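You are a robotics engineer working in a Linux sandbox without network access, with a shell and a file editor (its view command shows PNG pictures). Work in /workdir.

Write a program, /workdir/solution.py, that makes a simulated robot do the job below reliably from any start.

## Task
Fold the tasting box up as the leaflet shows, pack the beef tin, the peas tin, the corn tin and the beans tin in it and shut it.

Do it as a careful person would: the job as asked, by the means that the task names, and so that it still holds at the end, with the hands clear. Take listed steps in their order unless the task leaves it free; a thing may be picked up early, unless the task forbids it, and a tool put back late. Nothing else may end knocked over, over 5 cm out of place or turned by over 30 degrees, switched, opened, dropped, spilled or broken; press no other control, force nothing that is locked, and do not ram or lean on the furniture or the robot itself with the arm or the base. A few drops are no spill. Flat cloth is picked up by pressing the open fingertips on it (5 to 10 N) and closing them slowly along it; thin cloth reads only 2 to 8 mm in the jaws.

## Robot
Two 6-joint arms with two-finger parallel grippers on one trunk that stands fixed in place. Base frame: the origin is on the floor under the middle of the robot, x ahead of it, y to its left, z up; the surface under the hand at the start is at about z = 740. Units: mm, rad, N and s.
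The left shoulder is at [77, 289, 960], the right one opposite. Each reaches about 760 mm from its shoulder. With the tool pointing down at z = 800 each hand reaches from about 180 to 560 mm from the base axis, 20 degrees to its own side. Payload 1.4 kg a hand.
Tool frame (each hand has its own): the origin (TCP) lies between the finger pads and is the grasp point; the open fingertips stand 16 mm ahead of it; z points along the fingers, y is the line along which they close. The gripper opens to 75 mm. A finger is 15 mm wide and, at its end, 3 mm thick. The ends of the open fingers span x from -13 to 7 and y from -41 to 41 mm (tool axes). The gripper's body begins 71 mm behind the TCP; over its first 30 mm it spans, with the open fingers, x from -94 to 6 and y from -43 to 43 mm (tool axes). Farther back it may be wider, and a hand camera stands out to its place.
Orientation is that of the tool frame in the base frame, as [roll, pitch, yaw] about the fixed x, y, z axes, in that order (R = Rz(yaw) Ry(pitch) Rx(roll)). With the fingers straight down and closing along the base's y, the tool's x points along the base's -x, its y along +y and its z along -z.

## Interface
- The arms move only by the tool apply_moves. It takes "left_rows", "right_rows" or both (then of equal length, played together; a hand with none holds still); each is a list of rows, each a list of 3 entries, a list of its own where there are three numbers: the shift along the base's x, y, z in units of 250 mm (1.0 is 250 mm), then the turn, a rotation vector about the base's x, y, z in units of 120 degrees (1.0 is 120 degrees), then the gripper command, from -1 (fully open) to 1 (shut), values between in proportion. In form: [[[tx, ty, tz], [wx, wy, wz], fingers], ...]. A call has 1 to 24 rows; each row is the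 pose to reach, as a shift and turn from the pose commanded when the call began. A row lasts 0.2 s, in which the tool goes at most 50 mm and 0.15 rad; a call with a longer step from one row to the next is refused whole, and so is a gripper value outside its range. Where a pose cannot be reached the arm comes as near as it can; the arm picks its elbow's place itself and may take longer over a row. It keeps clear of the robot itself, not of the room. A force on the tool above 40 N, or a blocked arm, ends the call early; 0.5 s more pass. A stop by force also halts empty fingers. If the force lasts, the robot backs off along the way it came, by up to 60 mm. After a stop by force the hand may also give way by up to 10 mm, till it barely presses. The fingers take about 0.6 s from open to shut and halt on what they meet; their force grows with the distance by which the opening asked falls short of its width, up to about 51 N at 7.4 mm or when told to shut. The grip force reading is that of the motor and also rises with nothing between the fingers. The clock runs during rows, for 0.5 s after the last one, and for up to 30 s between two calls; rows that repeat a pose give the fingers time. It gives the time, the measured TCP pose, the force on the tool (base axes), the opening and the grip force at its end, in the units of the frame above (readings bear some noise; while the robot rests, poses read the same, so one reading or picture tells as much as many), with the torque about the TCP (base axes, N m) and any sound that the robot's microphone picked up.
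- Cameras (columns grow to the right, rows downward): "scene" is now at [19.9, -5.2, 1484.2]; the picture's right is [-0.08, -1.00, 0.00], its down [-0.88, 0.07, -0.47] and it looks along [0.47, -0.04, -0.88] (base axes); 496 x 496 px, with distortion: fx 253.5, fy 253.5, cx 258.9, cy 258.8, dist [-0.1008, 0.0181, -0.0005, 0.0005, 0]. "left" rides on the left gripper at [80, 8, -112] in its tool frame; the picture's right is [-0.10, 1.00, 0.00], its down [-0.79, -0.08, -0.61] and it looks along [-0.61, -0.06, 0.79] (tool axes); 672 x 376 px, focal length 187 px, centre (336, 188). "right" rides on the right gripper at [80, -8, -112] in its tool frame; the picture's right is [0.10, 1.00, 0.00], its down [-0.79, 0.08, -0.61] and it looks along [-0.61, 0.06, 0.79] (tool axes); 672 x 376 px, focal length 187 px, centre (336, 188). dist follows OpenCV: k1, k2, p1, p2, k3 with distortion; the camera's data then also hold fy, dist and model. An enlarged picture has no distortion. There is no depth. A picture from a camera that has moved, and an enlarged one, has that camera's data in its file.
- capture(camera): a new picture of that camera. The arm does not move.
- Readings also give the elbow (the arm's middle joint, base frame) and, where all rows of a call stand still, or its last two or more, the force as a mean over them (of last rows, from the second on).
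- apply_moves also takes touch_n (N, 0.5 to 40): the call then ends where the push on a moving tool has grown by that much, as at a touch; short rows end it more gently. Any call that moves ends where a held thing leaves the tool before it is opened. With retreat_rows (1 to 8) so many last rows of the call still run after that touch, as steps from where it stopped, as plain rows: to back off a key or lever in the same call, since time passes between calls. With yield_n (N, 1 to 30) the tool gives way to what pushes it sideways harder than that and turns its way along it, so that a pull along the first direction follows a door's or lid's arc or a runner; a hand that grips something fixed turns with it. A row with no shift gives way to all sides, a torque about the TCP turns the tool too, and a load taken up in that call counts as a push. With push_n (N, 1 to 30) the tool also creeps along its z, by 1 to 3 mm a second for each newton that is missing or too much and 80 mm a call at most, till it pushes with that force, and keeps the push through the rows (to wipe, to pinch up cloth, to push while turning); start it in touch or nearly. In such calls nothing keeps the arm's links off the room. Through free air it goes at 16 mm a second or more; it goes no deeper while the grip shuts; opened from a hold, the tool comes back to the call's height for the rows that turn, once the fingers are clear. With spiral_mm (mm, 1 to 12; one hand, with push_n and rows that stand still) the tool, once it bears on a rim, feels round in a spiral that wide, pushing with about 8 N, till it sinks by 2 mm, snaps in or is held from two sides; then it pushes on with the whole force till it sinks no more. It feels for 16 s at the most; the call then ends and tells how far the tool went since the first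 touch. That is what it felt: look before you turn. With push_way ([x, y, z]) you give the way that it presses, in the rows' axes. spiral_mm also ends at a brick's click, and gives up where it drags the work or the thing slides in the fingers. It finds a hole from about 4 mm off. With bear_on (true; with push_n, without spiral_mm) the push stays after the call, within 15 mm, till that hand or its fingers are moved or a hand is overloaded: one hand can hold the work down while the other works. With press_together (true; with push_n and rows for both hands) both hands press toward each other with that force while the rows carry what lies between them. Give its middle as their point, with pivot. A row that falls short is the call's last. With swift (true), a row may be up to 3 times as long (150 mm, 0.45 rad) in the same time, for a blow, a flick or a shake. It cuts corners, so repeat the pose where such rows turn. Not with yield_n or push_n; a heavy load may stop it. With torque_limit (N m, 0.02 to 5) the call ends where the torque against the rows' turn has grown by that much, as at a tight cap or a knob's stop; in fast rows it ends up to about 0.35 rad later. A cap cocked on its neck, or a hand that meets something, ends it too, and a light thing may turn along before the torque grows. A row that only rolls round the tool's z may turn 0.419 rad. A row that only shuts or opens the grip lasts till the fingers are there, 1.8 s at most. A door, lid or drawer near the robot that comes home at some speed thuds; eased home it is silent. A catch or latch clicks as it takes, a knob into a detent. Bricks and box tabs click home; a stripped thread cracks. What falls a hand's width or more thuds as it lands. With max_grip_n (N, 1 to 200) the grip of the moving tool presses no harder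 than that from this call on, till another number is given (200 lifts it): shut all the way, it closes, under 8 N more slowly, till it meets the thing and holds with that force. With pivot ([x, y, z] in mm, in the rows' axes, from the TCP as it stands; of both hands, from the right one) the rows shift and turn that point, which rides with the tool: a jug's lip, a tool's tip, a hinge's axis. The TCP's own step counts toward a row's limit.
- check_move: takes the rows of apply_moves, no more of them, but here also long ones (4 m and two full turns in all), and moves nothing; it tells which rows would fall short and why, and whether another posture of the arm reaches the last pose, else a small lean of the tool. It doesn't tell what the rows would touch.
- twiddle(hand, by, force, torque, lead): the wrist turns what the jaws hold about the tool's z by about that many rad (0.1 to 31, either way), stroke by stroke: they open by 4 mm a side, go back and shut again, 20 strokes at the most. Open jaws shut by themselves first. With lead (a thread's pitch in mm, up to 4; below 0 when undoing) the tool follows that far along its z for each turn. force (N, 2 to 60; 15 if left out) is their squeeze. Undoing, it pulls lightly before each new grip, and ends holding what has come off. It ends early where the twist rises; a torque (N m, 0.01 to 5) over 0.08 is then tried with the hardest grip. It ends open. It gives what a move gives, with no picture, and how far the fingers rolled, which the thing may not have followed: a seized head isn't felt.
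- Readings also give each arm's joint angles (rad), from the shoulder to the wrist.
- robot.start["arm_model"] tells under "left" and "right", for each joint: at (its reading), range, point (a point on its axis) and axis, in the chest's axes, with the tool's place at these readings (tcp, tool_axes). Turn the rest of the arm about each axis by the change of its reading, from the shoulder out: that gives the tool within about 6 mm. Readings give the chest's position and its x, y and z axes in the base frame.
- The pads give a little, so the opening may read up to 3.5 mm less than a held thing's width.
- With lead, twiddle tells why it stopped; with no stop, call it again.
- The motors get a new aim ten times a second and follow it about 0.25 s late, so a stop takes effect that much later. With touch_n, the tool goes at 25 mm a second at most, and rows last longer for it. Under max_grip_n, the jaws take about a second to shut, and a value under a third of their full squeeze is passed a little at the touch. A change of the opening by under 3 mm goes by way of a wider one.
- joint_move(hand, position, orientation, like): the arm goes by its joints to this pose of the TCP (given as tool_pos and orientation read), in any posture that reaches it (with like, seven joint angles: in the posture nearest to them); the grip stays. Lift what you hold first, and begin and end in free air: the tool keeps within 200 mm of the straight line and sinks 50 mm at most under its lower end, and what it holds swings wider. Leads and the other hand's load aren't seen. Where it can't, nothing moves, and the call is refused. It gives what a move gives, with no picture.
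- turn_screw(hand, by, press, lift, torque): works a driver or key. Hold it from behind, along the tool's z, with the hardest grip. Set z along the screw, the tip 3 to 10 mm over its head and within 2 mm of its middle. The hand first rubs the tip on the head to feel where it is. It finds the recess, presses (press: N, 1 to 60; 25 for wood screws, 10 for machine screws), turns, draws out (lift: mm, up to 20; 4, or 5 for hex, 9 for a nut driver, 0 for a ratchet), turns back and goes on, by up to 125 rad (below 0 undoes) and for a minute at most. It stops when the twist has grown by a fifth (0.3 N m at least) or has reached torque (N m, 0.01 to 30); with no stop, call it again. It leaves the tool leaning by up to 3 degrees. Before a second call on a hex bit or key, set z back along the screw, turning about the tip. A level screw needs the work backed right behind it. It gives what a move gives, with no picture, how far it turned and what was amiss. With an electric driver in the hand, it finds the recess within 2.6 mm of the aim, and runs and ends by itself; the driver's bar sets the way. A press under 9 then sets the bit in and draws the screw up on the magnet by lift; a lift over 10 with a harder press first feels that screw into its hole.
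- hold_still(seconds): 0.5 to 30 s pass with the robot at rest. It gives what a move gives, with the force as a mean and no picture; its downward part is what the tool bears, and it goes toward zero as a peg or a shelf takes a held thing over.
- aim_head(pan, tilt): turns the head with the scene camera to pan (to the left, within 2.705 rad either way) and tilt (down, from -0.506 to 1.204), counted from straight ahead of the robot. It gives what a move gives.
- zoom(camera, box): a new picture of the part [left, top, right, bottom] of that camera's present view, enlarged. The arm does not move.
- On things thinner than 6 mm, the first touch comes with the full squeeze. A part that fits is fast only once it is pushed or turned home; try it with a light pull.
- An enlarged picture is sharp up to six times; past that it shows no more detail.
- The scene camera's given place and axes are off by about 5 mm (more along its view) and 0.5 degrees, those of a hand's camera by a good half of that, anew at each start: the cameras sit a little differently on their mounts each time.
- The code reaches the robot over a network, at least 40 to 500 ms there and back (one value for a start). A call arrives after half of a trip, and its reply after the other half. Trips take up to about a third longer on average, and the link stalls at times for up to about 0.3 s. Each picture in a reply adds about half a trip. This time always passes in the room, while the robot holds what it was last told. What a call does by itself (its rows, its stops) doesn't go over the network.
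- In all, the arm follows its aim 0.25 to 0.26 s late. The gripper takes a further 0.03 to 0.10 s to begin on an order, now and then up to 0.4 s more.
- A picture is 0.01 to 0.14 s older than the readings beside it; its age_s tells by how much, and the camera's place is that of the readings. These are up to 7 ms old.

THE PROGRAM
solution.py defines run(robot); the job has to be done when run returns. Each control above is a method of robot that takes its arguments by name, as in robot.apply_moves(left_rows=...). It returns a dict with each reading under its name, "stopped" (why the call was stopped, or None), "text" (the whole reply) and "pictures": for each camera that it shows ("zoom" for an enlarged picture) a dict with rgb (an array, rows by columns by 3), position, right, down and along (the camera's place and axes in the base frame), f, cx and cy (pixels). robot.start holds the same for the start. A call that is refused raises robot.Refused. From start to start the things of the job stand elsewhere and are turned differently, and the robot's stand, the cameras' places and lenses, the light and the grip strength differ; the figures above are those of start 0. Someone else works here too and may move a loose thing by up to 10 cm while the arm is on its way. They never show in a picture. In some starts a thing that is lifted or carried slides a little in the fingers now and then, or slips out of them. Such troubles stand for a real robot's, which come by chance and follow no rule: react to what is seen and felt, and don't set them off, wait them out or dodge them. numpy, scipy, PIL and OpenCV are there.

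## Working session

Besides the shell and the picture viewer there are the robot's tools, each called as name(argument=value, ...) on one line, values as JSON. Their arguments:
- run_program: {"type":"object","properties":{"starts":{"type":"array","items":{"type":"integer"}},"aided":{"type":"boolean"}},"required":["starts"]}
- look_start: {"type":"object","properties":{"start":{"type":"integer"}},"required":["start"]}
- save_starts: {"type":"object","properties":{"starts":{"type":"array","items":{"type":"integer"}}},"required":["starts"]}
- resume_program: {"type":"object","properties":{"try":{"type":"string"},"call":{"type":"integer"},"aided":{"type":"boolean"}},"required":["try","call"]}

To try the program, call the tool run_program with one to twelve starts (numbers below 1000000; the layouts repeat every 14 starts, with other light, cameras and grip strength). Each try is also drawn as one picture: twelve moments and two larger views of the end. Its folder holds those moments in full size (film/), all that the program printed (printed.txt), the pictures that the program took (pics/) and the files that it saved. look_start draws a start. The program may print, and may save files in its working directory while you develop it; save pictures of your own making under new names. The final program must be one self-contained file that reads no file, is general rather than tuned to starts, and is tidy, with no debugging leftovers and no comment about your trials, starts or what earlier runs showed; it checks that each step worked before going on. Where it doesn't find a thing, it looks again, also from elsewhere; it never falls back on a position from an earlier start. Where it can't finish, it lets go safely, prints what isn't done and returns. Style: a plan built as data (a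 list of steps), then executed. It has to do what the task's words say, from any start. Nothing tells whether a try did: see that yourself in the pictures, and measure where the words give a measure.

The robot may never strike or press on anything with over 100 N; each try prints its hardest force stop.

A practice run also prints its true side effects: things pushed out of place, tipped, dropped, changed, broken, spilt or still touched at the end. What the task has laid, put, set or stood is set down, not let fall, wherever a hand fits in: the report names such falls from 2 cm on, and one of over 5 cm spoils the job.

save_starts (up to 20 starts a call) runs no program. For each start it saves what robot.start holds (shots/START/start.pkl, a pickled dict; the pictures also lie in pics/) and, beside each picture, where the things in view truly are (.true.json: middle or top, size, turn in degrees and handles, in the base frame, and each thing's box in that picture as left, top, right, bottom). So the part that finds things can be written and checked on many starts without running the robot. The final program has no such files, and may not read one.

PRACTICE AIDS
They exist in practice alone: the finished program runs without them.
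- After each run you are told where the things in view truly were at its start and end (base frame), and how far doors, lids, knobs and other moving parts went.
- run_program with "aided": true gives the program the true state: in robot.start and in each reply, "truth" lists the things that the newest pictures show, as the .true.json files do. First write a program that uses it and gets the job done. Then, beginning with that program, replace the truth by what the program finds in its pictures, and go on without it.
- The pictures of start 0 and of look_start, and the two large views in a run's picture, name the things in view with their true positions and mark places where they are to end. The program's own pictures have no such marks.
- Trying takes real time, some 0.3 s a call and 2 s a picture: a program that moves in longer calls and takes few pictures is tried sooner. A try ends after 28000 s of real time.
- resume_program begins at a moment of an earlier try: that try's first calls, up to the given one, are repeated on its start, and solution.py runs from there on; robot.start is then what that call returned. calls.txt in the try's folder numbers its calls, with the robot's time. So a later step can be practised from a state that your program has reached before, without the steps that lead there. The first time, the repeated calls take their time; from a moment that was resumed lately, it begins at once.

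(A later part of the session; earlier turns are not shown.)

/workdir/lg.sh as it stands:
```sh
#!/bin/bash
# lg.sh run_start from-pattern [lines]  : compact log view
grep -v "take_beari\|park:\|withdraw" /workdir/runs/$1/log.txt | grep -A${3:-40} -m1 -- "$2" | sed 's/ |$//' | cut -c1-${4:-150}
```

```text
truly, at the start (base frame, mm): tasting box middle [300.0, 17.0, 741.0], turned -74.0 degrees; beef tin middle [255.0, 240.0, 750.0], turned -165.0 degrees; tasting box inside top [302.0, 17.0, 743.0], turned -74.0 degrees; peas tin middle [360.0, 355.0, 750.0], turned 27.0 degrees; corn tin middle [300.0, -200.0, 750.0], turned -30.0 degrees; beans tin middle [518.0, -156.0, 750.0], turned 48.0 degrees; tasting box right side middle [330.0, -89.0, 741.0], turned to 0.0 degrees (shut 90.0, open 0.0); tasting box right front ear middle [234.0, -116.0, 741.0], turned to -0.0 degrees (shut 90.0, open 0.0); tasting box right back ear middle [424.0, -63.0, 741.0], turned to 0.0 degrees (shut 90.0, open 0.0); tasting box front wall middle [206.0, -10.0, 741.0], turned to -0.0 degrees (shut 90.0, open 0.0); tasting box back wall middle [394.0, 43.0, 741.0], turned to -0.0 degrees (shut 90.0, open 0.0); tasting box wall top middle [180.0, -17.0, 741.0], turned to -0.0 degrees (shut 90.0, open 0.0); tasting box inner wall middle [155.0, -24.0, 741.0], turned to -0.0 degrees (shut 90.0, open 0.0); tasting box left back ear middle [364.0, 149.0, 741.0], turned to 0.0 degrees (shut 90.0, open 0.0); tasting box right lid wing middle [513.0, -27.0, 741.0], turned to 0.0 degrees (shut 90.0, open 0.0); tasting box left side middle [270.0, 123.0, 741.0], turned to 0.0 degrees (shut 90.0, open 0.0)
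truly, at the end (base frame, mm): tasting box middle [314.0, -17.0, 741.0], turned -91.0 degrees; beef tin middle [357.0, 17.0, 753.0], turned 88.0 degrees; tasting box inside top [315.0, -17.0, 743.0], turned -91.0 degrees; peas tin middle [296.0, 24.0, 753.0], turned -92.0 degrees; corn tin middle [351.0, -57.0, 753.0], turned 87.0 degrees; beans tin middle [288.0, -54.0, 753.0], turned 88.0 degrees; cup bracket middle [509.0, -605.0, 744.0], turned -90.0 degrees; catch beaker middle [566.0, -490.0, 779.0], turned -90.0 degrees; tasting box right lid wing middle [402.0, -101.0, 850.0], turned to 91.4 degrees (shut 90.0, open 0.0); tasting box right side middle [311.0, -104.0, 765.0], turned to 89.1 degrees (shut 90.0, open 0.0); tasting box right front ear middle [241.0, -73.0, 765.0], turned to 89.6 degrees (shut 90.0, open 0.0); tasting box right back ear middle [383.0, -79.0, 765.0], turned to 90.3 degrees (shut 90.0, open 0.0); tasting box left side middle [316.0, 70.0, 765.0], turned to 89.1 degrees (shut 90.0, open 0.0); tasting box left lid wing middle [406.0, 62.0, 850.0], turned to 90.7 degrees (shut 90.0, open 0.0); tasting box left front ear middle [244.0, 42.0, 765.0], turned to 89.6 degrees (shut 90.0, open 0.0); tasting box lid flap middle [409.0, -19.0, 924.0], turned to 64.5 degrees (shut 90.0, open 0.0)
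truly, parts that move: tasting box right side turns from 90 (shut) to 0 (open) degrees: 0 at the start, 0 to 145.6 on the way, 89.1 at the end; tasting box right front ear turns from 90 (shut) to 0 (open) degrees: -0 at the start, -24.7 to 133.3 on the way, 89.6 at the end; tasting box right back ear turns from 90 (shut) to 0 (open) degrees: 0 at the start, -24.6 to 172 on the way, 90.3 at the end; tasting box front wall turns from 90 (shut) to 0 (open) degrees: -0 at the start, -0 to 90.7 on the way, 89.4 at the end; tasting box back wall turns from 90 (shut) to 0 (open) degrees: -0 at the start, -1.4 to 90.5 on the way, 49 at the end; tasting box wall top turns from 90 (shut) to 0 (open) degrees: -0 at the start, -0 to 95.2 on the way, 88.7 at the end; tasting box inner wall turns from 90 (shut) to 0 (open) degrees: -0 at the start, -0 to 108.5 on the way, 90.4 at the end; tasting box left back ear turns from 90 (shut) to 0 (open) degrees: 0 at the start, -25.3 to 172 on the way, 89.5 at the end
pack the peas tin: stopped in row 22 (left hand): the held thing left the tool; the commanded pose is now the measured one
shut the lid: a hand did not get where it was sent
shut the lid: a hand did not get where it was sent
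while withdrawing: a hand did not get where it was sent
shut the lid: a hand did not get where it was sent
while withdrawing: a hand did not get where it was sent
Not done: shut the lid; press the lid home

start 50: the program ran to its end; ended at 1596 s after 1341 calls; force stops 0; side effects: none; picture: runs/077_start50/film.png
truly, at the start (base frame, mm): tasting box middle [424.0, 60.0, 741.0], turned -120.0 degrees; beef tin middle [556.0, 295.0, 750.0], turned -176.0 degrees; tasting box inside top [425.0, 59.0, 743.0], turned -120.0 degrees; peas tin middle [413.0, 386.0, 750.0], turned -164.0 degrees; corn tin middle [317.0, -182.0, 750.0], turned 77.0 degrees; beans tin middle [485.0, -217.0, 750.0], turned 159.0 degrees; tasting box left front ear middle [392.0, 205.0, 741.0], turned to -0.0 degrees (shut 90.0, open 0.0); tasting box right front ear middle [283.0, 14.0, 741.0], turned to -0.0 degrees (shut 90.0, open 0.0); tasting box wall top middle [316.0, 121.0, 741.0], turned to -0.0 degrees (shut 90.0, open 0.0); tasting box front wall middle [339.0, 108.0, 741.0], turned to -0.0 degrees (shut 90.0, open 0.0); tasting box inner wall middle [293.0, 135.0, 741.0], turned to 0.0 degrees (shut 90.0, open 0.0); tasting box right side middle [369.0, -36.0, 741.0], turned to 0.0 degrees (shut 90.0, open 0.0); tasting box left side middle [479.0, 155.0, 741.0], turned to 0.0 degrees (shut 90.0, open 0.0); tasting box right back ear middle [454.0, -84.0, 741.0], turned to 0.0 degrees (shut 90.0, open 0.0); tasting box left back ear middle [563.0, 107.0, 741.0], turned to 0.0 degrees (shut 90.0, open 0.0); tasting box back wall middle [509.0, 11.0, 741.0], turned to -0.0 degrees (shut 90.0, open 0.0)
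truly, at the end (base frame, mm): tasting box middle [298.0, -10.0, 741.0], turned -90.0 degrees; beef tin middle [335.0, 22.0, 753.0], turned 88.0 degrees; tasting box inside top [300.0, -10.0, 743.0], turned -90.0 degrees; peas tin middle [273.0, 24.0, 753.0], turned 89.0 degrees; corn tin middle [337.0, -50.0, 753.0], turned 88.0 degrees; beans tin middle [274.0, -49.0, 753.0], turned -90.0 degrees; tasting box right side middle [298.0, -97.0, 765.0], turned to 89.2 degrees (shut 90.0, open 0.0); tasting box left side middle [298.0, 77.0, 765.0], turned to 89.2 degrees (shut 90.0, open 0.0); tasting box right front ear middle [227.0, -67.0, 765.0], turned to 89.6 degrees (shut 90.0, open 0.0); tasting box left front ear middle [227.0, 48.0, 765.0], turned to 89.6 degrees (shut 90.0, open 0.0); tasting box right lid wing middle [451.0, -89.0, 819.0], turned to 100.3 degrees (shut 90.0, open 0.0); cup bracket middle [609.0, -605.0, 744.0], turned -90.0 degrees; tasting box left lid wing middle [451.0, 68.0, 819.0], turned to 102.1 degrees (shut 90.0, open 0.0); tasting box right back ear middle [369.0, -70.0, 765.0], turned to 90.2 degrees (shut 90.0, open 0.0); tasting box left back ear middle [369.0, 50.0, 765.0], turned to 90.2 degrees (shut 90.0, open 0.0); catch beaker middle [666.0, -490.0, 779.0], turned -90.0 degrees
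truly, parts that move: tasting box left front ear turns from 90 (shut) to 0 (open) degrees: -0 at the start, -33.1 to 133.2 on the way, 89.6 at the end; tasting box right front ear turns from 90 (shut) to 0 (open) degrees: -0 at the start, -29 to 134.9 on the way, 89.6 at the end; tasting box wall top turns from 90 (shut) to 0 (open) degrees: -0 at the start, -0 to 98.7 on the way, 90.1 at the end; tasting box front wall turns from 90 (shut) to 0 (open) degrees: -0 at the start, -0 to 90.7 on the way, 89.4 at the end; tasting box inner wall turns from 90 (shut) to 0 (open) degrees: 0 at the start, 0 to 109.2 on the way, 89 at the end; tasting box right side turns from 90 (shut) to 0 (open) degrees: 0 at the start, 0 to 147.3 on the way, 89.2 at the end; tasting box left side turns from 90 (shut) to 0 (open) degrees: 0 at the start, 0 to 148.4 on the way, 89.2 at the end; tasting box right back ear turns from 90 (shut) to 0 (open) degrees: 0 at the start, -29 to 172 on the way, 90.2 at the end
shut the lid: a hand did not get where it was sent
shut the lid: a hand did not get where it was sent
while withdrawing: a hand did not get where it was sent
shut the lid: the box is not seen in the shape it should have
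Not done: shut the lid; press the lid home

start 51: the program ran to its end; ended at 1303 s after 1011 calls; force stops 0; side effects: none; picture: runs/077_start51/film.png
truly, at the start (base frame, mm): tasting box middle [453.0, 103.0, 741.0], turned -79.0 degrees; beef tin middle [384.0, 313.0, 750.0], turned 84.0 degrees; tasting box inside top [455.0, 103.0, 743.0], turned -79.0 degrees; peas tin middle [579.0, 364.0, 750.0], turned 95.0 degrees; corn tin middle [381.0, -211.0, 750.0], turned 140.0 degrees; beans tin middle [677.0, -217.0, 750.0], turned -61.0 degrees; tasting box right front ear middle [375.0, -23.0, 741.0], turned to -0.0 degrees (shut 90.0, open 0.0); tasting box inner wall middle [305.0, 75.0, 741.0], turned to -0.0 degrees (shut 90.0, open 0.0); tasting box wall top middle [331.0, 80.0, 741.0], turned to -0.0 degrees (shut 90.0, open 0.0); tasting box front wall middle [357.0, 85.0, 741.0], turned to -0.0 degrees (shut 90.0, open 0.0); tasting box right side middle [473.0, -5.0, 741.0], turned to 0.0 degrees (shut 90.0, open 0.0); tasting box left front ear middle [335.0, 193.0, 741.0], turned to -0.0 degrees (shut 90.0, open 0.0); tasting box left side middle [433.0, 211.0, 741.0], turned to 0.0 degrees (shut 90.0, open 0.0); tasting box right back ear middle [569.0, 13.0, 741.0], turned to 0.0 degrees (shut 90.0, open 0.0); tasting box back wall middle [549.0, 121.0, 741.0], turned to -0.0 degrees (shut 90.0, open 0.0); tasting box left back ear middle [529.0, 229.0, 741.0], turned to 0.0 degrees (shut 90.0, open 0.0)
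truly, at the end (base frame, mm): tasting box middle [366.0, 1.0, 742.0], turned -90.0 degrees; beef tin middle [384.0, 313.0, 750.0], turned 84.0 degrees; tasting box inside top [368.0, 1.0, 743.0], turned -90.0 degrees; peas tin middle [493.0, 355.0, 750.0], turned 101.0 degrees; corn tin middle [381.0, -211.0, 750.0], turned 140.0 degrees; beans tin middle [495.0, -239.0, 750.0], turned -62.0 degrees; tasting box right side middle [366.0, -86.0, 765.0], turned to 89.2 degrees (shut 90.0, open 0.0); tasting box left side middle [365.0, 88.0, 765.0], turned to 89.2 degrees (shut 90.0, open 0.0); tasting box right back ear middle [436.0, -59.0, 765.0], turned to 91.9 degrees (shut 90.0, open 0.0)
truly, parts that move: tasting box right front ear turns from 90 (shut) to 0 (open) degrees: -0 at the start, -25.6 to 131.5 on the way, 89.6 at the end; tasting box inner wall turns from 90 (shut) to 0 (open) degrees: -0 at the start, -0 to 109.7 on the way, 89.4 at the end; tasting box wall top turns from 90 (shut) to 0 (open) degrees: -0 at the start, -0 to 98.8 on the way, 89.6 at the end; tasting box front wall turns from 90 (shut) to 0 (open) degrees: -0 at the start, -0 to 90.7 on the way, 89.4 at the end; tasting box right side turns from 90 (shut) to 0 (open) degrees: 0 at the start, -0.1 to 145.7 on the way, 89.2 at the end; tasting box left front ear turns from 90 (shut) to 0 (open) degrees: -0 at the start, -33.1 to 132 on the way, 89.6 at the end; tasting box left side turns from 90 (shut) to 0 (open) degrees: 0 at the start, 0 to 148.4 on the way, 89.2 at the end; tasting box right back ear turns from 90 (shut) to 0 (open) degrees: 0 at the start, -25.5 to 172 on the way, 91.9 at the end
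fold up the right side: the peas tin has been moved
Not done: fold the lid's left wing; raise the back wall; fold the tuck flap; pack the beef tin; pack the peas tin; pack the corn tin; pack the beans tin; shut the lid; press the lid home

start 52: the program ran to its end; ended at 1282 s after 1259 calls; force stops 1, the hardest at 41 N; side effects: none; picture: runs/077_start52/film.png
truly, at the start (base frame, mm): tasting box middle [403.0, 40.0, 741.0], turned -86.0 degrees; beef tin middle [214.0, 257.0, 750.0], turned 88.0 degrees; tasting box inside top [405.0, 40.0, 743.0], turned -86.0 degrees; peas tin middle [488.0, 292.0, 750.0], turned 14.0 degrees; corn tin middle [229.0, -272.0, 750.0], turned -59.0 degrees; beans tin middle [345.0, -193.0, 750.0], turned -159.0 degrees; tasting box right front ear middle [311.0, -77.0, 741.0], turned to -0.0 degrees (shut 90.0, open 0.0); tasting box left side middle [396.0, 150.0, 741.0], turned to 0.0 degrees (shut 90.0, open 0.0); tasting box left front ear middle [296.0, 143.0, 741.0], turned to -0.0 degrees (shut 90.0, open 0.0); tasting box right side middle [410.0, -70.0, 741.0], turned to 0.0 degrees (shut 90.0, open 0.0); tasting box left back ear middle [493.0, 156.0, 741.0], turned to 0.0 degrees (shut 90.0, open 0.0); tasting box front wall middle [306.0, 33.0, 741.0], turned to -0.0 degrees (shut 90.0, open 0.0); tasting box wall top middle [279.0, 32.0, 741.0], turned to -0.0 degrees (shut 90.0, open 0.0); tasting box inner wall middle [252.0, 30.0, 741.0], turned to 0.0 degrees (shut 90.0, open 0.0); tasting box back wall middle [501.0, 47.0, 741.0], turned to -0.0 degrees (shut 90.0, open 0.0); tasting box right back ear middle [507.0, -63.0, 741.0], turned to 0.0 degrees (shut 90.0, open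 0.0)
truly, at the end (base frame, mm): tasting box middle [335.0, -16.0, 741.0], turned -86.0 degrees; beef tin middle [373.0, 22.0, 753.0], turned 94.0 degrees; tasting box inside top [337.0, -16.0, 743.0], turned -86.0 degrees; peas tin middle [308.0, 18.0, 753.0], turned -86.0 degrees; corn tin middle [378.0, -49.0, 753.0], turned 94.0 degrees; beans tin middle [313.0, -54.0, 753.0], turned -87.0 degrees; cup bracket middle [509.0, -605.0, 744.0], turned -90.0 degrees; catch beaker middle [566.0, -490.0, 779.0], turned -90.0 degrees; tasting box right side middle [342.0, -103.0, 765.0], turned to 89.4 degrees (shut 90.0, open 0.0); tasting box left side middle [329.0, 70.0, 765.0], turned to 89.2 degrees (shut 90.0, open 0.0); tasting box right back ear middle [413.0, -71.0, 765.0], turned to 83.3 degrees (shut 90.0, open 0.0); tasting box wall top middle [264.0, -22.0, 789.0], turned to 89.2 degrees (shut 90.0, open 0.0); tasting box front wall middle [261.0, -22.0, 765.0], turned to 89.4 degrees (shut 90.0, open 0.0); tasting box inner wall middle [268.0, -21.0, 765.0], turned to 89.9 degrees (shut 90.0, open 0.0); stand leg middle [681.0, -470.0, 813.0], turned 90.0 degrees
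truly, parts that move: tasting box right front ear turns from 90 (shut) to 0 (open) degrees: -0 at the start, -27.4 to 131.3 on the way, 89.6 at the end; tasting box left side turns from 90 (shut) to 0 (open) degrees: 0 at the start, -0.1 to 147.7 on the way, 89.2 at the end; tasting box left front ear turns from 90 (shut) to 0 (open) degrees: -0 at the start, -30.2 to 131.3 on the way, 89.6 at the end; tasting box right side turns from 90 (shut) to 0 (open) degrees: 0 at the start, 0 to 146.5 on the way, 89.4 at the end; tasting box left back ear turns from 90 (shut) to 0 (open) degrees: 0 at the start, -30.1 to 172 on the way, 85 at the end; tasting box front wall turns from 90 (shut) to 0 (open) degrees: -0 at the start, -0.1 to 90.7 on the way, 89.4 at the end; tasting box wall top turns from 90 (shut) to 0 (open) degrees: -0 at the start, -0 to 96.3 on the way, 89.2 at the end; tasting box inner wall turns from 90 (shut) to 0 (open) degrees: 0 at the start, 0 to 108.4 on the way, 89.9 at the end
raise the back wall: stopped in row 4 (left hand): the force on the tool passed its limit at 41 N (the readings are from after the stop); the commanded pose is now the measured one
shut the lid: stopped in row 4 (left hand): the arm was blocked (arm near the robot's body); the commanded pose is now the measured one
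shut the lid: stopped in row 5 (left hand): the arm was blocked (arm near the robot's body); the commanded pose is now the measured one
shut the lid: stopped in row 1 (left hand): the arm was blocked (hand on something outside); the commanded pose is now the measured one
Not done: shut the lid; press the lid home

start 53: the program ran to its end; ended at 1486 s after 1276 calls; force stops 1, the hardest at 40 N; side effects: none; picture: runs/077_start53/film.png
truly, at the start (base frame, mm): tasting box middle [395.0, 39.0, 741.0], turned -82.0 degrees; beef tin middle [345.0, 294.0, 750.0], turned 150.0 degrees; tasting box inside top [397.0, 39.0, 743.0], turned -82.0 degrees; peas tin middle [326.0, 390.0, 750.0], turned -31.0 degrees; corn tin middle [266.0, -169.0, 750.0], turned -110.0 degrees; beans tin middle [465.0, -142.0, 750.0], turned 1.0 degrees; tasting box wall top middle [272.0, 22.0, 741.0], turned to -0.0 degrees (shut 90.0, open 0.0); tasting box right front ear middle [311.0, -84.0, 741.0], turned to -0.0 degrees (shut 90.0, open 0.0); tasting box inner wall middle [245.0, 19.0, 741.0], turned to 0.0 degrees (shut 90.0, open 0.0); tasting box front wall middle [298.0, 26.0, 741.0], turned to -0.0 degrees (shut 90.0, open 0.0); tasting box right side middle [410.0, -70.0, 741.0], turned to 0.0 degrees (shut 90.0, open 0.0); tasting box left front ear middle [281.0, 134.0, 741.0], turned to -0.0 degrees (shut 90.0, open 0.0); tasting box left side middle [380.0, 148.0, 741.0], turned to 0.0 degrees (shut 90.0, open 0.0); tasting box left back ear middle [477.0, 161.0, 741.0], turned to 0.0 degrees (shut 90.0, open 0.0); tasting box right back ear middle [506.0, -57.0, 741.0], turned to 0.0 degrees (shut 90.0, open 0.0); tasting box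 back wall middle [492.0, 52.0, 741.0], turned to -0.0 degrees (shut 90.0, open 0.0)
truly, at the end (base frame, mm): tasting box middle [326.0, -17.0, 741.0], turned -87.0 degrees; beef tin middle [367.0, 22.0, 753.0], turned 93.0 degrees; tasting box inside top [328.0, -17.0, 743.0], turned -87.0 degrees; peas tin middle [304.0, 19.0, 753.0], turned -88.0 degrees; corn tin middle [368.0, -51.0, 753.0], turned -87.0 degrees; beans tin middle [303.0, -56.0, 753.0], turned 93.0 degrees; cup bracket middle [559.0, -555.0, 744.0], turned -90.0 degrees; tasting box right side middle [331.0, -103.0, 765.0], turned to 89.7 degrees (shut 90.0, open 0.0); tasting box right lid wing middle [421.0, -93.0, 850.0], turned to 91.7 degrees (shut 90.0, open 0.0); catch beaker middle [616.0, -440.0, 779.0], turned -90.0 degrees; tasting box left lid wing middle [412.0, 67.0, 850.0], turned to 100.0 degrees (shut 90.0, open 0.0); tasting box left side middle [321.0, 70.0, 765.0], turned to 89.2 degrees (shut 90.0, open 0.0); tasting box right back ear middle [400.0, -73.0, 765.0], turned to 90.0 degrees (shut 90.0, open 0.0); tasting box left front ear middle [252.0, 37.0, 765.0], turned to 89.6 degrees (shut 90.0, open 0.0); tasting box wall top middle [255.0, -21.0, 788.0], turned to 90.7 degrees (shut 90.0, open 0.0); tasting box left back ear middle [394.0, 48.0, 765.0], turned to 89.9 degrees (shut 90.0, open 0.0)
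truly, parts that move: tasting box wall top turns from 90 (shut) to 0 (open) degrees: -0 at the start, -0 to 98.8 on the way, 90.7 at the end; tasting box right front ear turns from 90 (shut) to 0 (open) degrees: -0 at the start, -31 to 133.7 on the way, 89.6 at the end; tasting box inner wall turns from 90 (shut) to 0 (open) degrees: 0 at the start, 0 to 104.2 on the way, 88.4 at the end; tasting box front wall turns from 90 (shut) to 0 (open) degrees: -0 at the start, -0 to 90.7 on the way, 89.4 at the end; tasting box right side turns from 90 (shut) to 0 (open) degrees: 0 at the start, 0 to 147.7 on the way, 89.7 at the end; tasting box left front ear turns from 90 (shut) to 0 (open) degrees: -0 at the start, -38.8 to 132 on the way, 89.6 at the end; tasting box left side turns from 90 (shut) to 0 (open) degrees: 0 at the start, -0.1 to 149.7 on the way, 89.2 at the end; tasting box left back ear turns from 90 (shut) to 0 (open) degrees: 0 at the start, -38.7 to 172 on the way, 89.9 at the end
pack the beef tin: stopped in row 10 (left hand): the held thing left the tool; the commanded pose is now the measured one
shut the lid: stopped in row 2 (left hand): the arm was blocked (hand on something outside); the commanded pose is now the measured one
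shut the lid: stopped in row 24 (left hand): the force on the tool passed its limit at 40 N (the readings are from after the stop); the commanded pose is now the measured one
shut the lid: a hand did not get where it was sent
while withdrawing: a hand did not get where it was sent
Not done: shut the lid; press the lid home

start 54: the program ran to its end; ended at 1656 s after 1459 calls; force stops 1, the hardest at 43 N; side effects: none; picture: runs/077_start54/film.png
truly, at the start (base frame, mm): tasting box middle [359.0, -40.0, 741.0], turned -122.0 degrees; beef tin middle [302.0, 225.0, 750.0], turned 123.0 degrees; tasting box inside top [361.0, -41.0, 743.0], turned -122.0 degrees; peas tin middle [208.0, 166.0, 750.0], turned -20.0 degrees; corn tin middle [252.0, -241.0, 750.0], turned -32.0 degrees; beans tin middle [357.0, -262.0, 750.0], turned 116.0 degrees; tasting box wall top middle [253.0, 25.0, 741.0], turned to -0.0 degrees (shut 90.0, open 0.0); tasting box inner wall middle [231.0, 39.0, 741.0], turned to 0.0 degrees (shut 90.0, open 0.0); tasting box front wall middle [276.0, 11.0, 741.0], turned to -0.0 degrees (shut 90.0, open 0.0); tasting box left front ear middle [332.0, 106.0, 741.0], turned to -0.0 degrees (shut 90.0, open 0.0); tasting box left side middle [417.0, 53.0, 741.0], turned to 0.0 degrees (shut 90.0, open 0.0); tasting box right front ear middle [217.0, -82.0, 741.0], turned to -0.0 degrees (shut 90.0, open 0.0); tasting box right side middle [302.0, -134.0, 741.0], turned to 0.0 degrees (shut 90.0, open 0.0); tasting box right back ear middle [384.0, -185.0, 741.0], turned to 0.0 degrees (shut 90.0, open 0.0); tasting box back wall middle [443.0, -92.0, 741.0], turned to -0.0 degrees (shut 90.0, open 0.0);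 tasting box left back ear middle [500.0, 2.0, 741.0], turned to 0.0 degrees (shut 90.0, open 0.0)
truly, at the end (base frame, mm): tasting box middle [276.0, -11.0, 741.0], turned -97.0 degrees; beef tin middle [313.0, 19.0, 753.0], turned 82.0 degrees; tasting box inside top [278.0, -11.0, 743.0], turned -97.0 degrees; peas tin middle [260.0, 21.0, 753.0], turned -98.0 degrees; corn tin middle [306.0, -51.0, 753.0], turned 82.0 degrees; beans tin middle [247.0, -44.0, 753.0], turned -98.0 degrees; catch beaker middle [566.0, -540.0, 779.0], turned -90.0 degrees; cup bracket middle [509.0, -655.0, 744.0], turned -90.0 degrees; tasting box right side middle [266.0, -97.0, 765.0], turned to 89.8 degrees (shut 90.0, open 0.0); tasting box right lid wing middle [418.0, -111.0, 821.0], turned to 87.3 degrees (shut 90.0, open 0.0); tasting box left side middle [286.0, 75.0, 765.0], turned to 89.2 degrees (shut 90.0, open 0.0); tasting box right back ear middle [338.0, -79.0, 765.0], turned to 93.1 degrees (shut 90.0, open 0.0); tasting box left back ear middle [350.0, 41.0, 765.0], turned to 97.2 degrees (shut 90.0, open 0.0); tasting box left lid wing middle [437.0, 51.0, 821.0], turned to 94.7 degrees (shut 90.0, open 0.0)
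truly, parts that move: tasting box wall top turns from 90 (shut) to 0 (open) degrees: -0 at the start, -0 to 92.6 on the way, 89.3 at the end; tasting box inner wall turns from 90 (shut) to 0 (open) degrees: 0 at the start, 0 to 97 on the way, 89.9 at the end; tasting box front wall turns from 90 (shut) to 0 (open) degrees: -0 at the start, -0 to 90.6 on the way, 89.4 at the end; tasting box left front ear turns from 90 (shut) to 0 (open) degrees: -0 at the start, -25.7 to 131.1 on the way, 89.6 at the end; tasting box left side turns from 90 (shut) to 0 (open) degrees: 0 at the start, 0 to 145.9 on the way, 89.2 at the end; tasting box right front ear turns from 90 (shut) to 0 (open) degrees: -0 at the start, -43.7 to 133.9 on the way, 89.6 at the end; tasting box right side turns from 90 (shut) to 0 (open) degrees: 0 at the start, 0 to 151.1 on the way, 89.8 at the end; tasting box right back ear turns from 90 (shut) to 0 (open) degrees: 0 at the start, -43.7 to 172 on the way, 93.1 at the end
raise the back wall: stopped in row 4 (left hand): the force on the tool passed its limit at 43 N (the readings are from after the stop); the commanded pose is now the measured one
shut the lid: a hand did not get where it was sent
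while withdrawing: a hand did not get where it was sent
shut the lid: a hand did not get where it was sent
while withdrawing: a hand did not get where it was sent
fold the tuck flap: the finger has missed the lid's end
shut the lid: a hand did not get where it was sent
while withdrawing: a hand did not get where it was sent
Not done: shut the lid; press the lid home

start 55: the program ran to its end; ended at 1464 s after 1376 calls; force stops 1, the hardest at 40 N; side effects: none; picture: runs/077_start55/film.png
truly, at the start (base frame, mm): tasting box middle [389.0, 119.0, 741.0], turned -105.0 degrees; beef tin middle [508.0, 312.0, 750.0], turned 40.0 degrees; tasting box inside top [391.0, 119.0, 743.0], turned -105.0 degrees; peas tin middle [366.0, 428.0, 750.0], turned -174.0 degrees; corn tin middle [270.0, -156.0, 750.0], turned 98.0 degrees; beans tin middle [354.0, -122.0, 750.0], turned 0.0 degrees; tasting box left front ear middle [320.0, 251.0, 741.0], turned to -0.0 degrees (shut 90.0, open 0.0); tasting box left side middle [417.0, 226.0, 741.0], turned to 0.0 degrees (shut 90.0, open 0.0); tasting box right front ear middle [265.0, 38.0, 741.0], turned to -0.0 degrees (shut 90.0, open 0.0); tasting box right side middle [361.0, 12.0, 741.0], turned to 0.0 degrees (shut 90.0, open 0.0); tasting box front wall middle [295.0, 144.0, 741.0], turned to -0.0 degrees (shut 90.0, open 0.0); tasting box wall top middle [269.0, 151.0, 741.0], turned to -0.0 degrees (shut 90.0, open 0.0); tasting box inner wall middle [243.0, 157.0, 741.0], turned to 0.0 degrees (shut 90.0, open 0.0); tasting box left back ear middle [511.0, 201.0, 741.0], turned to 0.0 degrees (shut 90.0, open 0.0); tasting box right back ear middle [455.0, -12.0, 741.0],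 turned to 0.0 degrees (shut 90.0, open 0.0); tasting box back wall middle [484.0, 94.0, 741.0], turned to -0.0 degrees (shut 90.0, open 0.0)
truly, at the end (base frame, mm): tasting box middle [325.0, -10.0, 741.0], turned -88.0 degrees; beef tin middle [363.0, 24.0, 753.0], turned -89.0 degrees; tasting box inside top [327.0, -10.0, 743.0], turned -88.0 degrees; peas tin middle [300.0, 26.0, 753.0], turned 92.0 degrees; corn tin middle [363.0, -47.0, 753.0], turned 91.0 degrees; beans tin middle [302.0, -47.0, 753.0], turned 91.0 degrees; cup bracket middle [559.0, -555.0, 744.0], turned -90.0 degrees; tasting box right side middle [328.0, -97.0, 765.0], turned to 89.8 degrees (shut 90.0, open 0.0); catch beaker middle [616.0, -440.0, 779.0], turned -90.0 degrees; tasting box left side middle [322.0, 77.0, 765.0], turned to 89.1 degrees (shut 90.0, open 0.0); tasting box right lid wing middle [471.0, -87.0, 822.0], turned to 91.8 degrees (shut 90.0, open 0.0); tasting box right back ear middle [397.0, -68.0, 765.0], turned to 90.1 degrees (shut 90.0, open 0.0); tasting box left lid wing middle [466.0, 75.0, 822.0], turned to 95.2 degrees (shut 90.0, open 0.0); tasting box left back ear middle [394.0, 52.0, 765.0], turned to 90.1 degrees (shut 90.0, open 0.0); tasting box wall top middle [254.0, -12.0, 789.0], turned to 88.3 degrees (shut 90.0, open 0.0)
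truly, parts that move: tasting box left front ear turns from 90 (shut) to 0 (open) degrees: -0 at the start, -25.4 to 132.8 on the way, 89.6 at the end; tasting box left side turns from 90 (shut) to 0 (open) degrees: 0 at the start, -0.1 to 145.9 on the way, 89.1 at the end; tasting box right front ear turns from 90 (shut) to 0 (open) degrees: -0 at the start, -25.6 to 132.6 on the way, 89.6 at the end; tasting box right side turns from 90 (shut) to 0 (open) degrees: 0 at the start, 0 to 146 on the way, 89.8 at the end; tasting box front wall turns from 90 (shut) to 0 (open) degrees: -0 at the start, -0 to 90.7 on the way, 89.4 at the end; tasting box wall top turns from 90 (shut) to 0 (open) degrees: -0 at the start, -0 to 98.8 on the way, 88.3 at the end; tasting box inner wall turns from 90 (shut) to 0 (open) degrees: 0 at the start, 0 to 108.6 on the way, 90.8 at the end; tasting box left back ear turns from 90 (shut) to 0 (open) degrees: 0 at the start, -25.4 to 172 on the way, 90.1 at the end
shut the lid: stopped in row 24 (left hand): the force on the tool passed its limit at 40 N (the readings are from after the stop); the commanded pose is now the measured one
shut the lid: a hand did not get where it was sent
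while withdrawing: a hand did not get where it was sent
shut the lid: stopped in row 1 (left hand): the arm was blocked (hand on something outside); the commanded pose is now the measured one
Not done: shut the lid; press the lid home
```

```bash
cd /workdir && for s in 47 46 55; do ./lg.sh 077_start$s "=== shut the lid" 22 260 | grep -v TIN; echo; done
```

```text
=== shut the lid (call 1207, 2758 s real, 1324 s robot)
=== fold the tuck flap (call 1207, 2758 s real, 1324 s robot)
[1209] hold_down:1095 l p[-67,-70,105] e[-1,-1,0] F[-1,1,2] o0
[1211] hold_down:1096 l p[-67,-70,61] e[-1,-1,1] F[0,0,1] o0
[1213] hold_down:1097 l p[-60,-72,48] e[6,-3,-12] F[0,-1,7] o0 | box[343,-13,1] peas[314,25,3] beans[320,-51,3]
[1214] SEE [336.0,-8.8,1.1] d[-7.0,4.2,0.1] mis0.3 LBE=94/83 RBE=92/83 RW=102/92 2s
[1216] draw_lid_o:1542 r p[66,216,136] e[3,-2,3] F[0,-2,0] o75
[1218] draw_lid_o:1543 r p[10,224,62] e[0,-1,2] F[3,-7,1] o75
[1220] draw_lid_o:1544 r p[11,204,57] e[1,3,-1] F[-1,7,-1] o75 | BW=26 TK=68
[1222] draw_lid_o:1546 r p[10,8,147] e[0,7,0] F[-2,5,2] o75 | LID=14 TK=65
[1224] draw_lid_o:1546 r p[10,8,146] e[0,6,0] F[-2,5,1] o75
[1225] GLANCE [336.2,-8.8,1.4] d[-6.8,4.2,-0.6] mis0.2 BW=88/26 LID=17/14
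[1227] draw_lid_o:1546 r p[10,-58,96] e[1,5,4] F[3,1,6] o75 | LW=111 LID=60
[1228] GLANCE [336.2,-9.8,1.5] d[-6.8,3.2,0.5] mis0.2 BW=94/26 LID=66/60
[1230] draw_lid_o:1551 r p[9,-58,96] e[1,5,4] F[1,1,4] o75
[1232] draw_lid_o:1551 r p[9,-58,92] e[1,9,4] F[3,-1,9] o75 | LW=112 LID=64
[1234] draw_lid_o:1551 r p[9,-58,90] e[1,13,4] F[2,2,8] o75
[1236] draw_lid_o:1552 r p[9,-52,89] e[1,4,2] F[4,-3,5] o44 | LW=116 LID=66 TK=72 box[339,-16,-1] beef[375,18,3] corn[379,-50,3] beans[314,-53,3]
[1238] shut_lid:1571 l p[-16,96,0] e[-16,4,-14] F[-3,-4,7] o0 | RBE=90 LBE=90 BW=90 TK=66 SHORT left hand would fall short: row 23, 24 (row 23: the arm would meet the other arm; short by 10.0 mm and 0.0 rad; no clear posture reaches the last pose from here; it
[1240] shut_lid:1573 l p[-16,96,0] e[-16,7,-10] F[-5,-4,7] o0 | SHORT left hand would fall short: row 1, 2 (row 1: the arm would meet the other arm; short by 5.0 mm and 0.0 rad; no clear posture reaches the last pose from here; it does with
[1242] shut_lid:1573 l p[-16,96,0] e[-29,12,-18] F[-5,-4,8] o0 | SHORT left hand would fall short: row 1, 2, 3, 4, 5 (row 1: the arm would meet the other arm; short by 4.0 mm and 0.0 rad; no clear posture reaches the last pose from here; it 
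!! shut the lid: a hand did not get where it was sent
[1244] free_hand:1674 r p[7,-55,88] e[-1,1,0] F[-1,1,2] o69

=== shut the lid (call 1178, 2832 s real, 1594 s robot)
=== fold the tuck flap (call 1178, 2832 s real, 1594 s robot)
[1180] hold_down:1095 l p[-70,-70,107] e[-4,-1,2] F[0,-1,2] o0
[1182] hold_down:1096 l p[-68,-69,61] e[-2,0,1] F[0,0,2] o0
[1184] hold_down:1097 l p[-62,-72,46] e[4,-3,-14] F[-1,0,6] o0 | box[337,-13,1] peas[311,24,3]
[1185] SEE [332.0,-13.2,0.1] d[-5.0,-0.2,-0.9] mis0.2 LBE=92/82 RBE=94/83 RW=100/91 2s
[1187] draw_lid_o:1542 r p[417,-82,180] e[354,-299,44] F[0,1,1] o75 | STOP stopped in row 1 (left hand): the arm was blocked (arm near the robot's body); the commanded pose is now the m
!! shut the lid: stopped in row 1 (left hand): the arm was blocked (arm near the robot's body); the commanded pose is now the measured one
[1189] free_hand:1680 l p[-82,-65,56] e[0,6,-21] F[1,1,-2] o0
[1194] side_view:862 r p[202,-10,60] e[2,0,0] F[0,0,1] o0
[1199] SEE [332.0,-14.0,0.3] d[-5.0,-1.0,-0.7] mis0.3 BW=27/26 LID=4/0 TK=70/68 LBE=92/82 RBE=94/83 RW=100/91 10s
=== fold the tuck flap (call 1199, 2877 s real, 1623 s robot)
[1201] hold_down:1095 l p[-71,-69,104] e[-5,0,-1] F[0,0,2] o0
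[1203] hold_down:1096 l p[-69,-69,58] e[-3,0,-2] F[0,-1,2] o0
[1205] hold_down:1097 l p[-63,-71,45] e[3,-2,-15] F[0,1,7] o0 | beef[373,21,3] beans[314,-51,3]
[1206] SEE [332.5,-14.8,0.6] d[-4.5,-0.8,-0.4] mis0.3 LBE=92/82 RBE=94/83 RW=100/91 2s
[1208] draw_lid_o:1542 r p[412,-89,184] e[349,-305,46] F[0,0,2] o0 | STOP stopped in row 2 (left hand): the arm was blocked (arm near the robot's body); the commanded pose is now the m
!! shut the lid: stopped in row 2 (left hand): the arm was blocked (arm near the robot's body); the commanded pose is now the measured one
[1210] free_hand:1680 l p[-84,-64,57] e[-2,7,-20] F[2,0,-2] o0
[1215] side_view:862 r p[203,-9,58] e[3,1,-2] F[1,0,2] o0
[1220] SEE [332.5,-15.2,0.7] d[-4.5,-1.2,-0.3] mis0.3 BW=21/27 LID=14/0 TK=66/68 LBE=92/82 RBE=94/83 RW=100/91 8s
=== fold the tuck flap (call 1220, 2932 s real, 1658 s robot)
[1222] hold_down:1095 l p[-69,-69,105] e[-3,0,0] F[-1,1,2] o0

=== shut the lid (call 1226, 2441 s real, 1288 s robot)
=== fold the tuck flap (call 1226, 2441 s real, 1288 s robot)
[1228] hold_down:1095 l p[-70,-69,103] e[-4,0,-2] F[0,-1,1] o0
[1230] hold_down:1096 l p[-67,-67,60] e[-1,2,0] F[-1,0,2] o0
[1232] hold_down:1097 l p[-61,-70,46] e[5,-1,-14] F[0,0,6] o0 | box[339,-13,3] peas[313,25,3] corn[379,-48,3]
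[1233] SEE [337.5,-13.8,2.2] d[-1.5,-0.8,-0.8] mis0.3 LBE=94/83 RBE=94/83 2s
[1235] draw_lid_o:1542 r p[64,218,128] e[1,-3,0] F[-1,6,1] o75
[1237] draw_lid_o:1543 r p[8,224,58] e[-2,-3,2] F[2,-3,0] o75
[1239] draw_lid_o:1544 r p[11,206,53] e[1,3,-1] F[-2,8,-1] o75 | BW=24 TK=70
[1241] draw_lid_o:1546 r p[8,9,148] e[-2,7,2] F[-2,4,1] o75 | LID=13 TK=64
[1243] draw_lid_o:1546 r p[8,8,148] e[-2,6,2] F[0,3,2] o75
[1244] GLANCE [337.8,-14.2,2.7] d[-1.2,-1.2,-0.3] mis0.1 BW=51/24 LID=63/14
[1246] draw_lid_o:1546 r p[10,-59,94] e[1,4,2] F[2,1,4] o75 | LW=108 LID=61
[1247] GLANCE [337.8,-15.2,2.7] d[-1.2,-2.2,-0.3] mis0.2 BW=95/24 LID=66/61
[1249] draw_lid_o:1551 r p[9,-59,93] e[1,4,2] F[0,0,4] o75
[1251] draw_lid_o:1551 r p[8,-61,91] e[1,5,1] F[1,3,2] o75 | LW=111 LID=63
[1253] draw_lid_o:1551 r p[8,-62,90] e[1,7,0] F[-2,4,2] o75
[1255] draw_lid_o:1552 r p[7,-50,91] e[-1,3,0] F[3,-3,0] o44 | LW=113 LID=65 box[338,-15,2] beef[375,22,3] beans[315,-51,3]
[1257] shut_lid:1571 l p[-19,95,2] e[-19,3,-12] F[3,3,3] o0 | LBE=90 BW=90 RBE=90 STOP stopped in row 24 (left hand): the force on the tool passed its limit at 40 N (the readings are from after the
!! shut the lid: stopped in row 24 (left hand): the force on the tool passed its limit at 40 N (the readings are from after the stop); the commanded pose is now the measured one
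[1259] free_hand:1674 r p[6,-51,91] e[-1,2,0] F[0,1,1] o69 | LID=61
[1261] free_hand:1678 r p[11,-49,211] e[-6,6,1] F[0,0,-1] o74 | LW=95 LID=45
[1263] free_hand:1680 l p[-22,95,80] e[5,3,-3] F[1,0,-2] o0 | BW=66 LID=43 box[331,-16,4] beef[368,22,3] peas[304,21,3] corn[372,-50,3] beans[310,-53,3]
```

```bash
cd /workdir && grep -H "^=== shut" runs/077_start*/log.txt | cut -c1-100; ./lg.sh 077_start51 "=== fold the lid's left wing" 150 170 | grep -v "TIN\|hold_down\|free_hand" | head -90
```

```text
runs/077_start44/log.txt:=== shut the lid (call 1171, 2361 s real, 1224 s robot)
runs/077_start45/log.txt:=== shut the lid (call 1205, 3015 s real, 1767 s robot)
runs/077_start46/log.txt:=== shut the lid (call 1178, 2832 s real, 1594 s robot)
runs/077_start47/log.txt:=== shut the lid (call 1207, 2758 s real, 1324 s robot)
runs/077_start48/log.txt:=== shut the lid (call 1197, 2494 s real, 1250 s robot)
runs/077_start49/log.txt:=== shut the lid (call 1191, 2441 s real, 1250 s robot)
runs/077_start50/log.txt:=== shut the lid (call 1186, 2507 s real, 1380 s robot)
runs/077_start52/log.txt:=== shut the lid (call 1188, 2385 s real, 1204 s robot)
runs/077_start53/log.txt:=== shut the lid (call 1149, 2507 s real, 1317 s robot)
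runs/077_start54/log.txt:=== shut the lid (call 1251, 2752 s real, 1397 s robot)
runs/077_start55/log.txt:=== shut the lid (call 1226, 2441 s real, 1288 s robot)
=== fold the lid's left wing (call 771, 1924 s real, 1012 s robot)
[778] SEE [360.8,-0.5,-0.3] d[-0.2,-5.5,-0.3] mis0.4  2s
[780] loosen:1125 r p[76,190,69] e[4,-2,3] F[0,0,1] o50
[782] touch_down:1105 r p[74,192,18] e[2,0,3] F[2,-3,2] o50
[784] touch_down:1106 r p[74,191,10] e[2,-1,3] F[1,-1,1] o50
[786] touch_down:1107 r p[73,191,4] e[1,-1,-2] F[0,4,7] o50
[788] loosen:1127 r p[53,191,3] e[21,-1,-4] F[9,-6,6] o50
[790] loosen:1128 r p[53,192,16] e[22,0,-14] F[6,2,-2] o50 | LW=3
[792] loosen:1129 r p[18,190,107] e[28,-1,-12] F[7,4,5] o50 | LW=35 box[360,24,-1]
[794] loosen:1131 r p[14,194,113] e[24,3,-7] F[6,3,6] o50 | LW=40 box[361,26,0]
[796] loosen:1132 r p[74,189,49] e[2,-3,-7] F[-1,2,-2] o50 | LW=-0 box[361,5,0]
[798] loosen:1133 l p[-93,192,4] e[2,2,-21] F[-2,1,1] o0
[803] SEE [360.8,-1.5,-0.6] d[-0.2,-5.5,0.4] mis0.4  1s
[810] SEE [360.8,-1.5,-0.7] d[-0.2,-5.5,0.3] mis0.4 LW=0/9 2s
[812] fold_flap:1154 l p[-116,192,68] e[-2,0,1] F[-1,1,2] o38
[814] touch_down:1105 l p[-114,191,17] e[-2,-1,2] F[1,1,1] o38
[816] touch_down:1106 l p[-114,192,10] e[-1,0,3] F[-1,0,2] o38
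[818] touch_down:1107 l p[-113,192,7] e[-1,0,0] F[-2,-4,5] o38
[820] fold_flap:1156 l p[-96,192,5] e[-18,0,-2] F[-10,-7,6] o38 | LBE=92
[822] fold_flap:1157 l p[-87,194,21] e[-38,2,-13] F[-12,2,2] o39 | LW=32
[824] fold_flap:1161 l p[-85,194,21] e[-41,2,-15] F[-13,-1,4] o39 | LW=36
[826] fold_flap:1161 l p[-88,193,21] e[-50,1,-8] F[-16,2,10] o30 | LW=39
[828] fold_flap:1161 l p[-95,193,12] e[-56,1,-9] F[-18,1,7] o22 | LW=25
[830] fold_flap:1169 l p[-97,193,7] e[-57,1,-11] F[-18,0,7] o22 | LW=19
[832] fold_flap:1169 l p[-97,193,4] e[-57,1,-11] F[-20,-6,8] o22 | LW=14
[834] fold_flap:1169 l p[-97,193,4] e[-57,1,-9] F[-19,-7,10] o22
[836] fold_flap:1169 l p[-98,193,3] e[-57,1,-7] F[-19,-6,11] o22
[838] fold_flap:1169 l p[-98,193,3] e[-57,1,-5] F[-18,-2,14] o22
[840] fold_flap:1171 l p[-97,197,76] e[1,5,-8] F[1,0,-2] o20
[851] SEE [361.0,-1.5,-0.6] d[0.0,-5.5,0.4] mis0.2 LW=21/14 3s
[858] SEE [362.8,0.0,-0.9] d[1.8,-4.0,0.1] mis0.2 LW=21/2 2s
[860] loosen:1125 r p[73,191,69] e[1,-1,2] F[0,1,1] o50
[862] touch_down:1105 r p[73,190,17] e[1,-2,3] F[1,-2,2] o50
[864] touch_down:1106 r p[73,190,8] e[1,-2,1] F[2,-8,0] o50
[866] touch_down:1107 r p[73,191,4] e[1,-1,-2] F[-1,3,7] o50
[868] loosen:1127 r p[53,190,3] e[21,-2,-4] F[9,-6,7] o51 | LW=1
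[870] loosen:1128 r p[52,190,17] e[21,-1,-13] F[6,2,-1] o51 | LW=4
[872] loosen:1129 r p[11,190,108] e[21,-1,-11] F[3,7,4] o50 | LW=41 box[362,26,0]
[874] loosen:1131 r p[-6,193,117] e[4,1,-2] F[5,-6,0] o50 | LW=49 box[362,34,0]
[876] loosen:1132 r p[75,189,49] e[2,-3,-8] F[-3,7,0] o50 | LW=1 box[362,2,0]
[878] loosen:1133 l p[-93,190,4] e[1,2,-21] F[-1,1,1] o0
[883] SEE [362.2,-4.2,-0.2] d[0.2,-6.2,-0.2] mis0.2 LW=21/1 2s
[890] SEE [362.0,-4.2,-0.2] d[0.0,-6.2,-0.2] mis0.3 LW=21/10 1s
[892] fold_flap:1154 l p[-116,192,68] e[-2,0,1] F[0,-2,1] o38
[894] touch_down:1105 l p[-114,192,17] e[-1,0,2] F[0,-1,1] o38
[896] touch_down:1106 l p[-114,192,8] e[-1,0,1] F[-1,-4,1] o38
[898] touch_down:1107 l p[-114,192,6] e[-1,0,-1] F[-1,1,8] o38
[900] fold_flap:1156 l p[-96,193,5] e[-17,1,-2] F[-8,-6,7] o38
[902] fold_flap:1157 l p[-85,195,24] e[-36,3,-11] F[-11,8,5] o39 | LW=37
[904] fold_flap:1161 l p[-84,194,23] e[-39,2,-13] F[-13,2,4] o39 | LW=40
[906] fold_flap:1161 l p[-86,193,21] e[-48,1,-7] F[-18,-7,11] o30 | LW=42
[908] fold_flap:1161 l p[-96,193,11] e[-56,1,-10] F[-18,-1,9] o21 | LW=26
[910] fold_flap:1169 l p[-97,193,9] e[-57,1,-9] F[-19,1,7] o21 | LW=23
[912] fold_flap:1169 l p[-97,193,6] e[-57,1,-9] F[-18,0,7] o21 | LW=19
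[914] fold_flap:1169 l p[-97,193,5] e[-57,1,-8] F[-18,3,12] o21
[916] fold_flap:1169 l p[-98,193,4] e[-57,1,-6] F[-17,2,15] o21
[918] fold_flap:1169 l p[-98,193,4] e[-56,1,-4] F[-20,-6,18] o21
[920] fold_flap:1169 l p[-99,191,1] e[-57,-1,-5] F[-20,-6,18] o21 | LW=17
[922] fold_flap:1171 l p[-97,198,78] e[1,6,-5] F[1,5,-2] o20
[933] SEE [362.5,-3.8,-0.2] d[-0.5,-5.8,-0.2] mis0.2 LW=22/17 3s
[940] SEE [364.2,-2.2,-0.5] d[1.2,-4.2,-0.5] mis0.3 LW=22/2 2s
[942] loosen:1125 r p[74,195,69] e[2,3,2] F[-1,0,0] o50 | LW=1
[944] touch_down:1105 r p[75,193,18] e[3,1,3] F[0,0,2] o50
[946] touch_down:1106 r p[75,191,10] e[2,-1,3] F[2,-4,1] o50
[948] touch_down:1107 r p[75,191,4] e[2,-1,-3] F[3,-7,7] o50
[950] loosen:1127 r p[54,190,3] e[21,-2,-4] F[9,-7,6] o50
[952] loosen:1128 r p[53,191,17] e[22,-1,-13] F[3,7,-1] o50 | LW=4
[954] loosen:1129 r p[8,190,109] e[18,-1,-11] F[5,-4,0] o50 | LW=43 box[363,25,0]
[956] loosen:1131 r p[-5,191,114] e[5,-1,-5] F[5,-8,-1] o50 | LW=48 box[364,31,1]
[958] loosen:1132 r p[72,193,49] e[0,1,-7] F[-2,6,-1] o50 | LW=0 box[365,-2,1]
[960] loosen:1133 l p[-92,189,4] e[2,2,-21] F[-1,0,0] o0 | LW=3
[965] SEE [364.2,-7.5,0.4] d[-0.8,-5.5,0.4] mis0.2 LW=22/3 2s
[972] SEE [364.2,-7.5,0.4] d[-0.8,-5.5,0.4] mis0.3 LW=22/10 2s
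[974] fold_flap:1154 l p[-114,191,69] e[0,-1,2] F[0,-3,2] o38
[976] touch_down:1105 l p[-114,192,17] e[-2,0,3] F[0,0,2] o38
[978] touch_down:1106 l p[-114,192,10] e[-2,0,3] F[0,-1,1] o38
[980] touch_down:1107 l p[-113,190,6] e[-1,-2,-1] F[-1,-1,6] o38
[982] fold_flap:1156 l p[-96,192,5] e[-18,0,-2] F[-9,-8,6] o38
[984] fold_flap:1157 l p[-87,193,21] e[-38,1,-14] F[-12,1,4] o39 | LW=34
[986] fold_flap:1161 l p[-84,193,24] e[-39,1,-12] F[-13,1,4] o39 | LW=42
[988] fold_flap:1161 l p[-84,192,25] e[-45,0,-3] F[-17,-3,12] o29 | LW=50 RW=94
[990] fold_flap:1161 l p[-70,192,16] e[-31,0,-5] F[-10,-1,6] o21 | LW=78
[992] fold_flap:1169 l p[-69,192,12] e[-33,0,-6] F[-11,-3,5] o21 | LW=77
[994] fold_flap:1169 l p[-67,192,8] e[-33,0,-8] F[-14,-5,6] o21
[996] fold_flap:1169 l p[-67,191,6] e[-36,-1,-7] F[-12,-1,6] o21
[998] fold_flap:1169 l p[-65,192,3] e[-37,0,-7] F[-15,-5,6] o21
[1000] fold_flap:1171 l p[-97,200,81] e[1,8,-3] F[0,2,-1] o20 | LW=42 box[366,1,0]
[1011] SEE [365.8,-5.0,0.2] d[-0.2,-6.0,0.2] mis0.2 LW=44/42 3s
!! Not done: fold the lid's left wing; raise the back wall; fold the tuck flap; pack the beef tin; pack the peas tin; pack the corn tin; pack the beans tin; shut the lid;
spent {'apply_moves': 1431, 'joint_move': 64, 'aim_head': 1, 'capture': 64, 'zoom': 109, 'check_move': 4} cpu 152
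```

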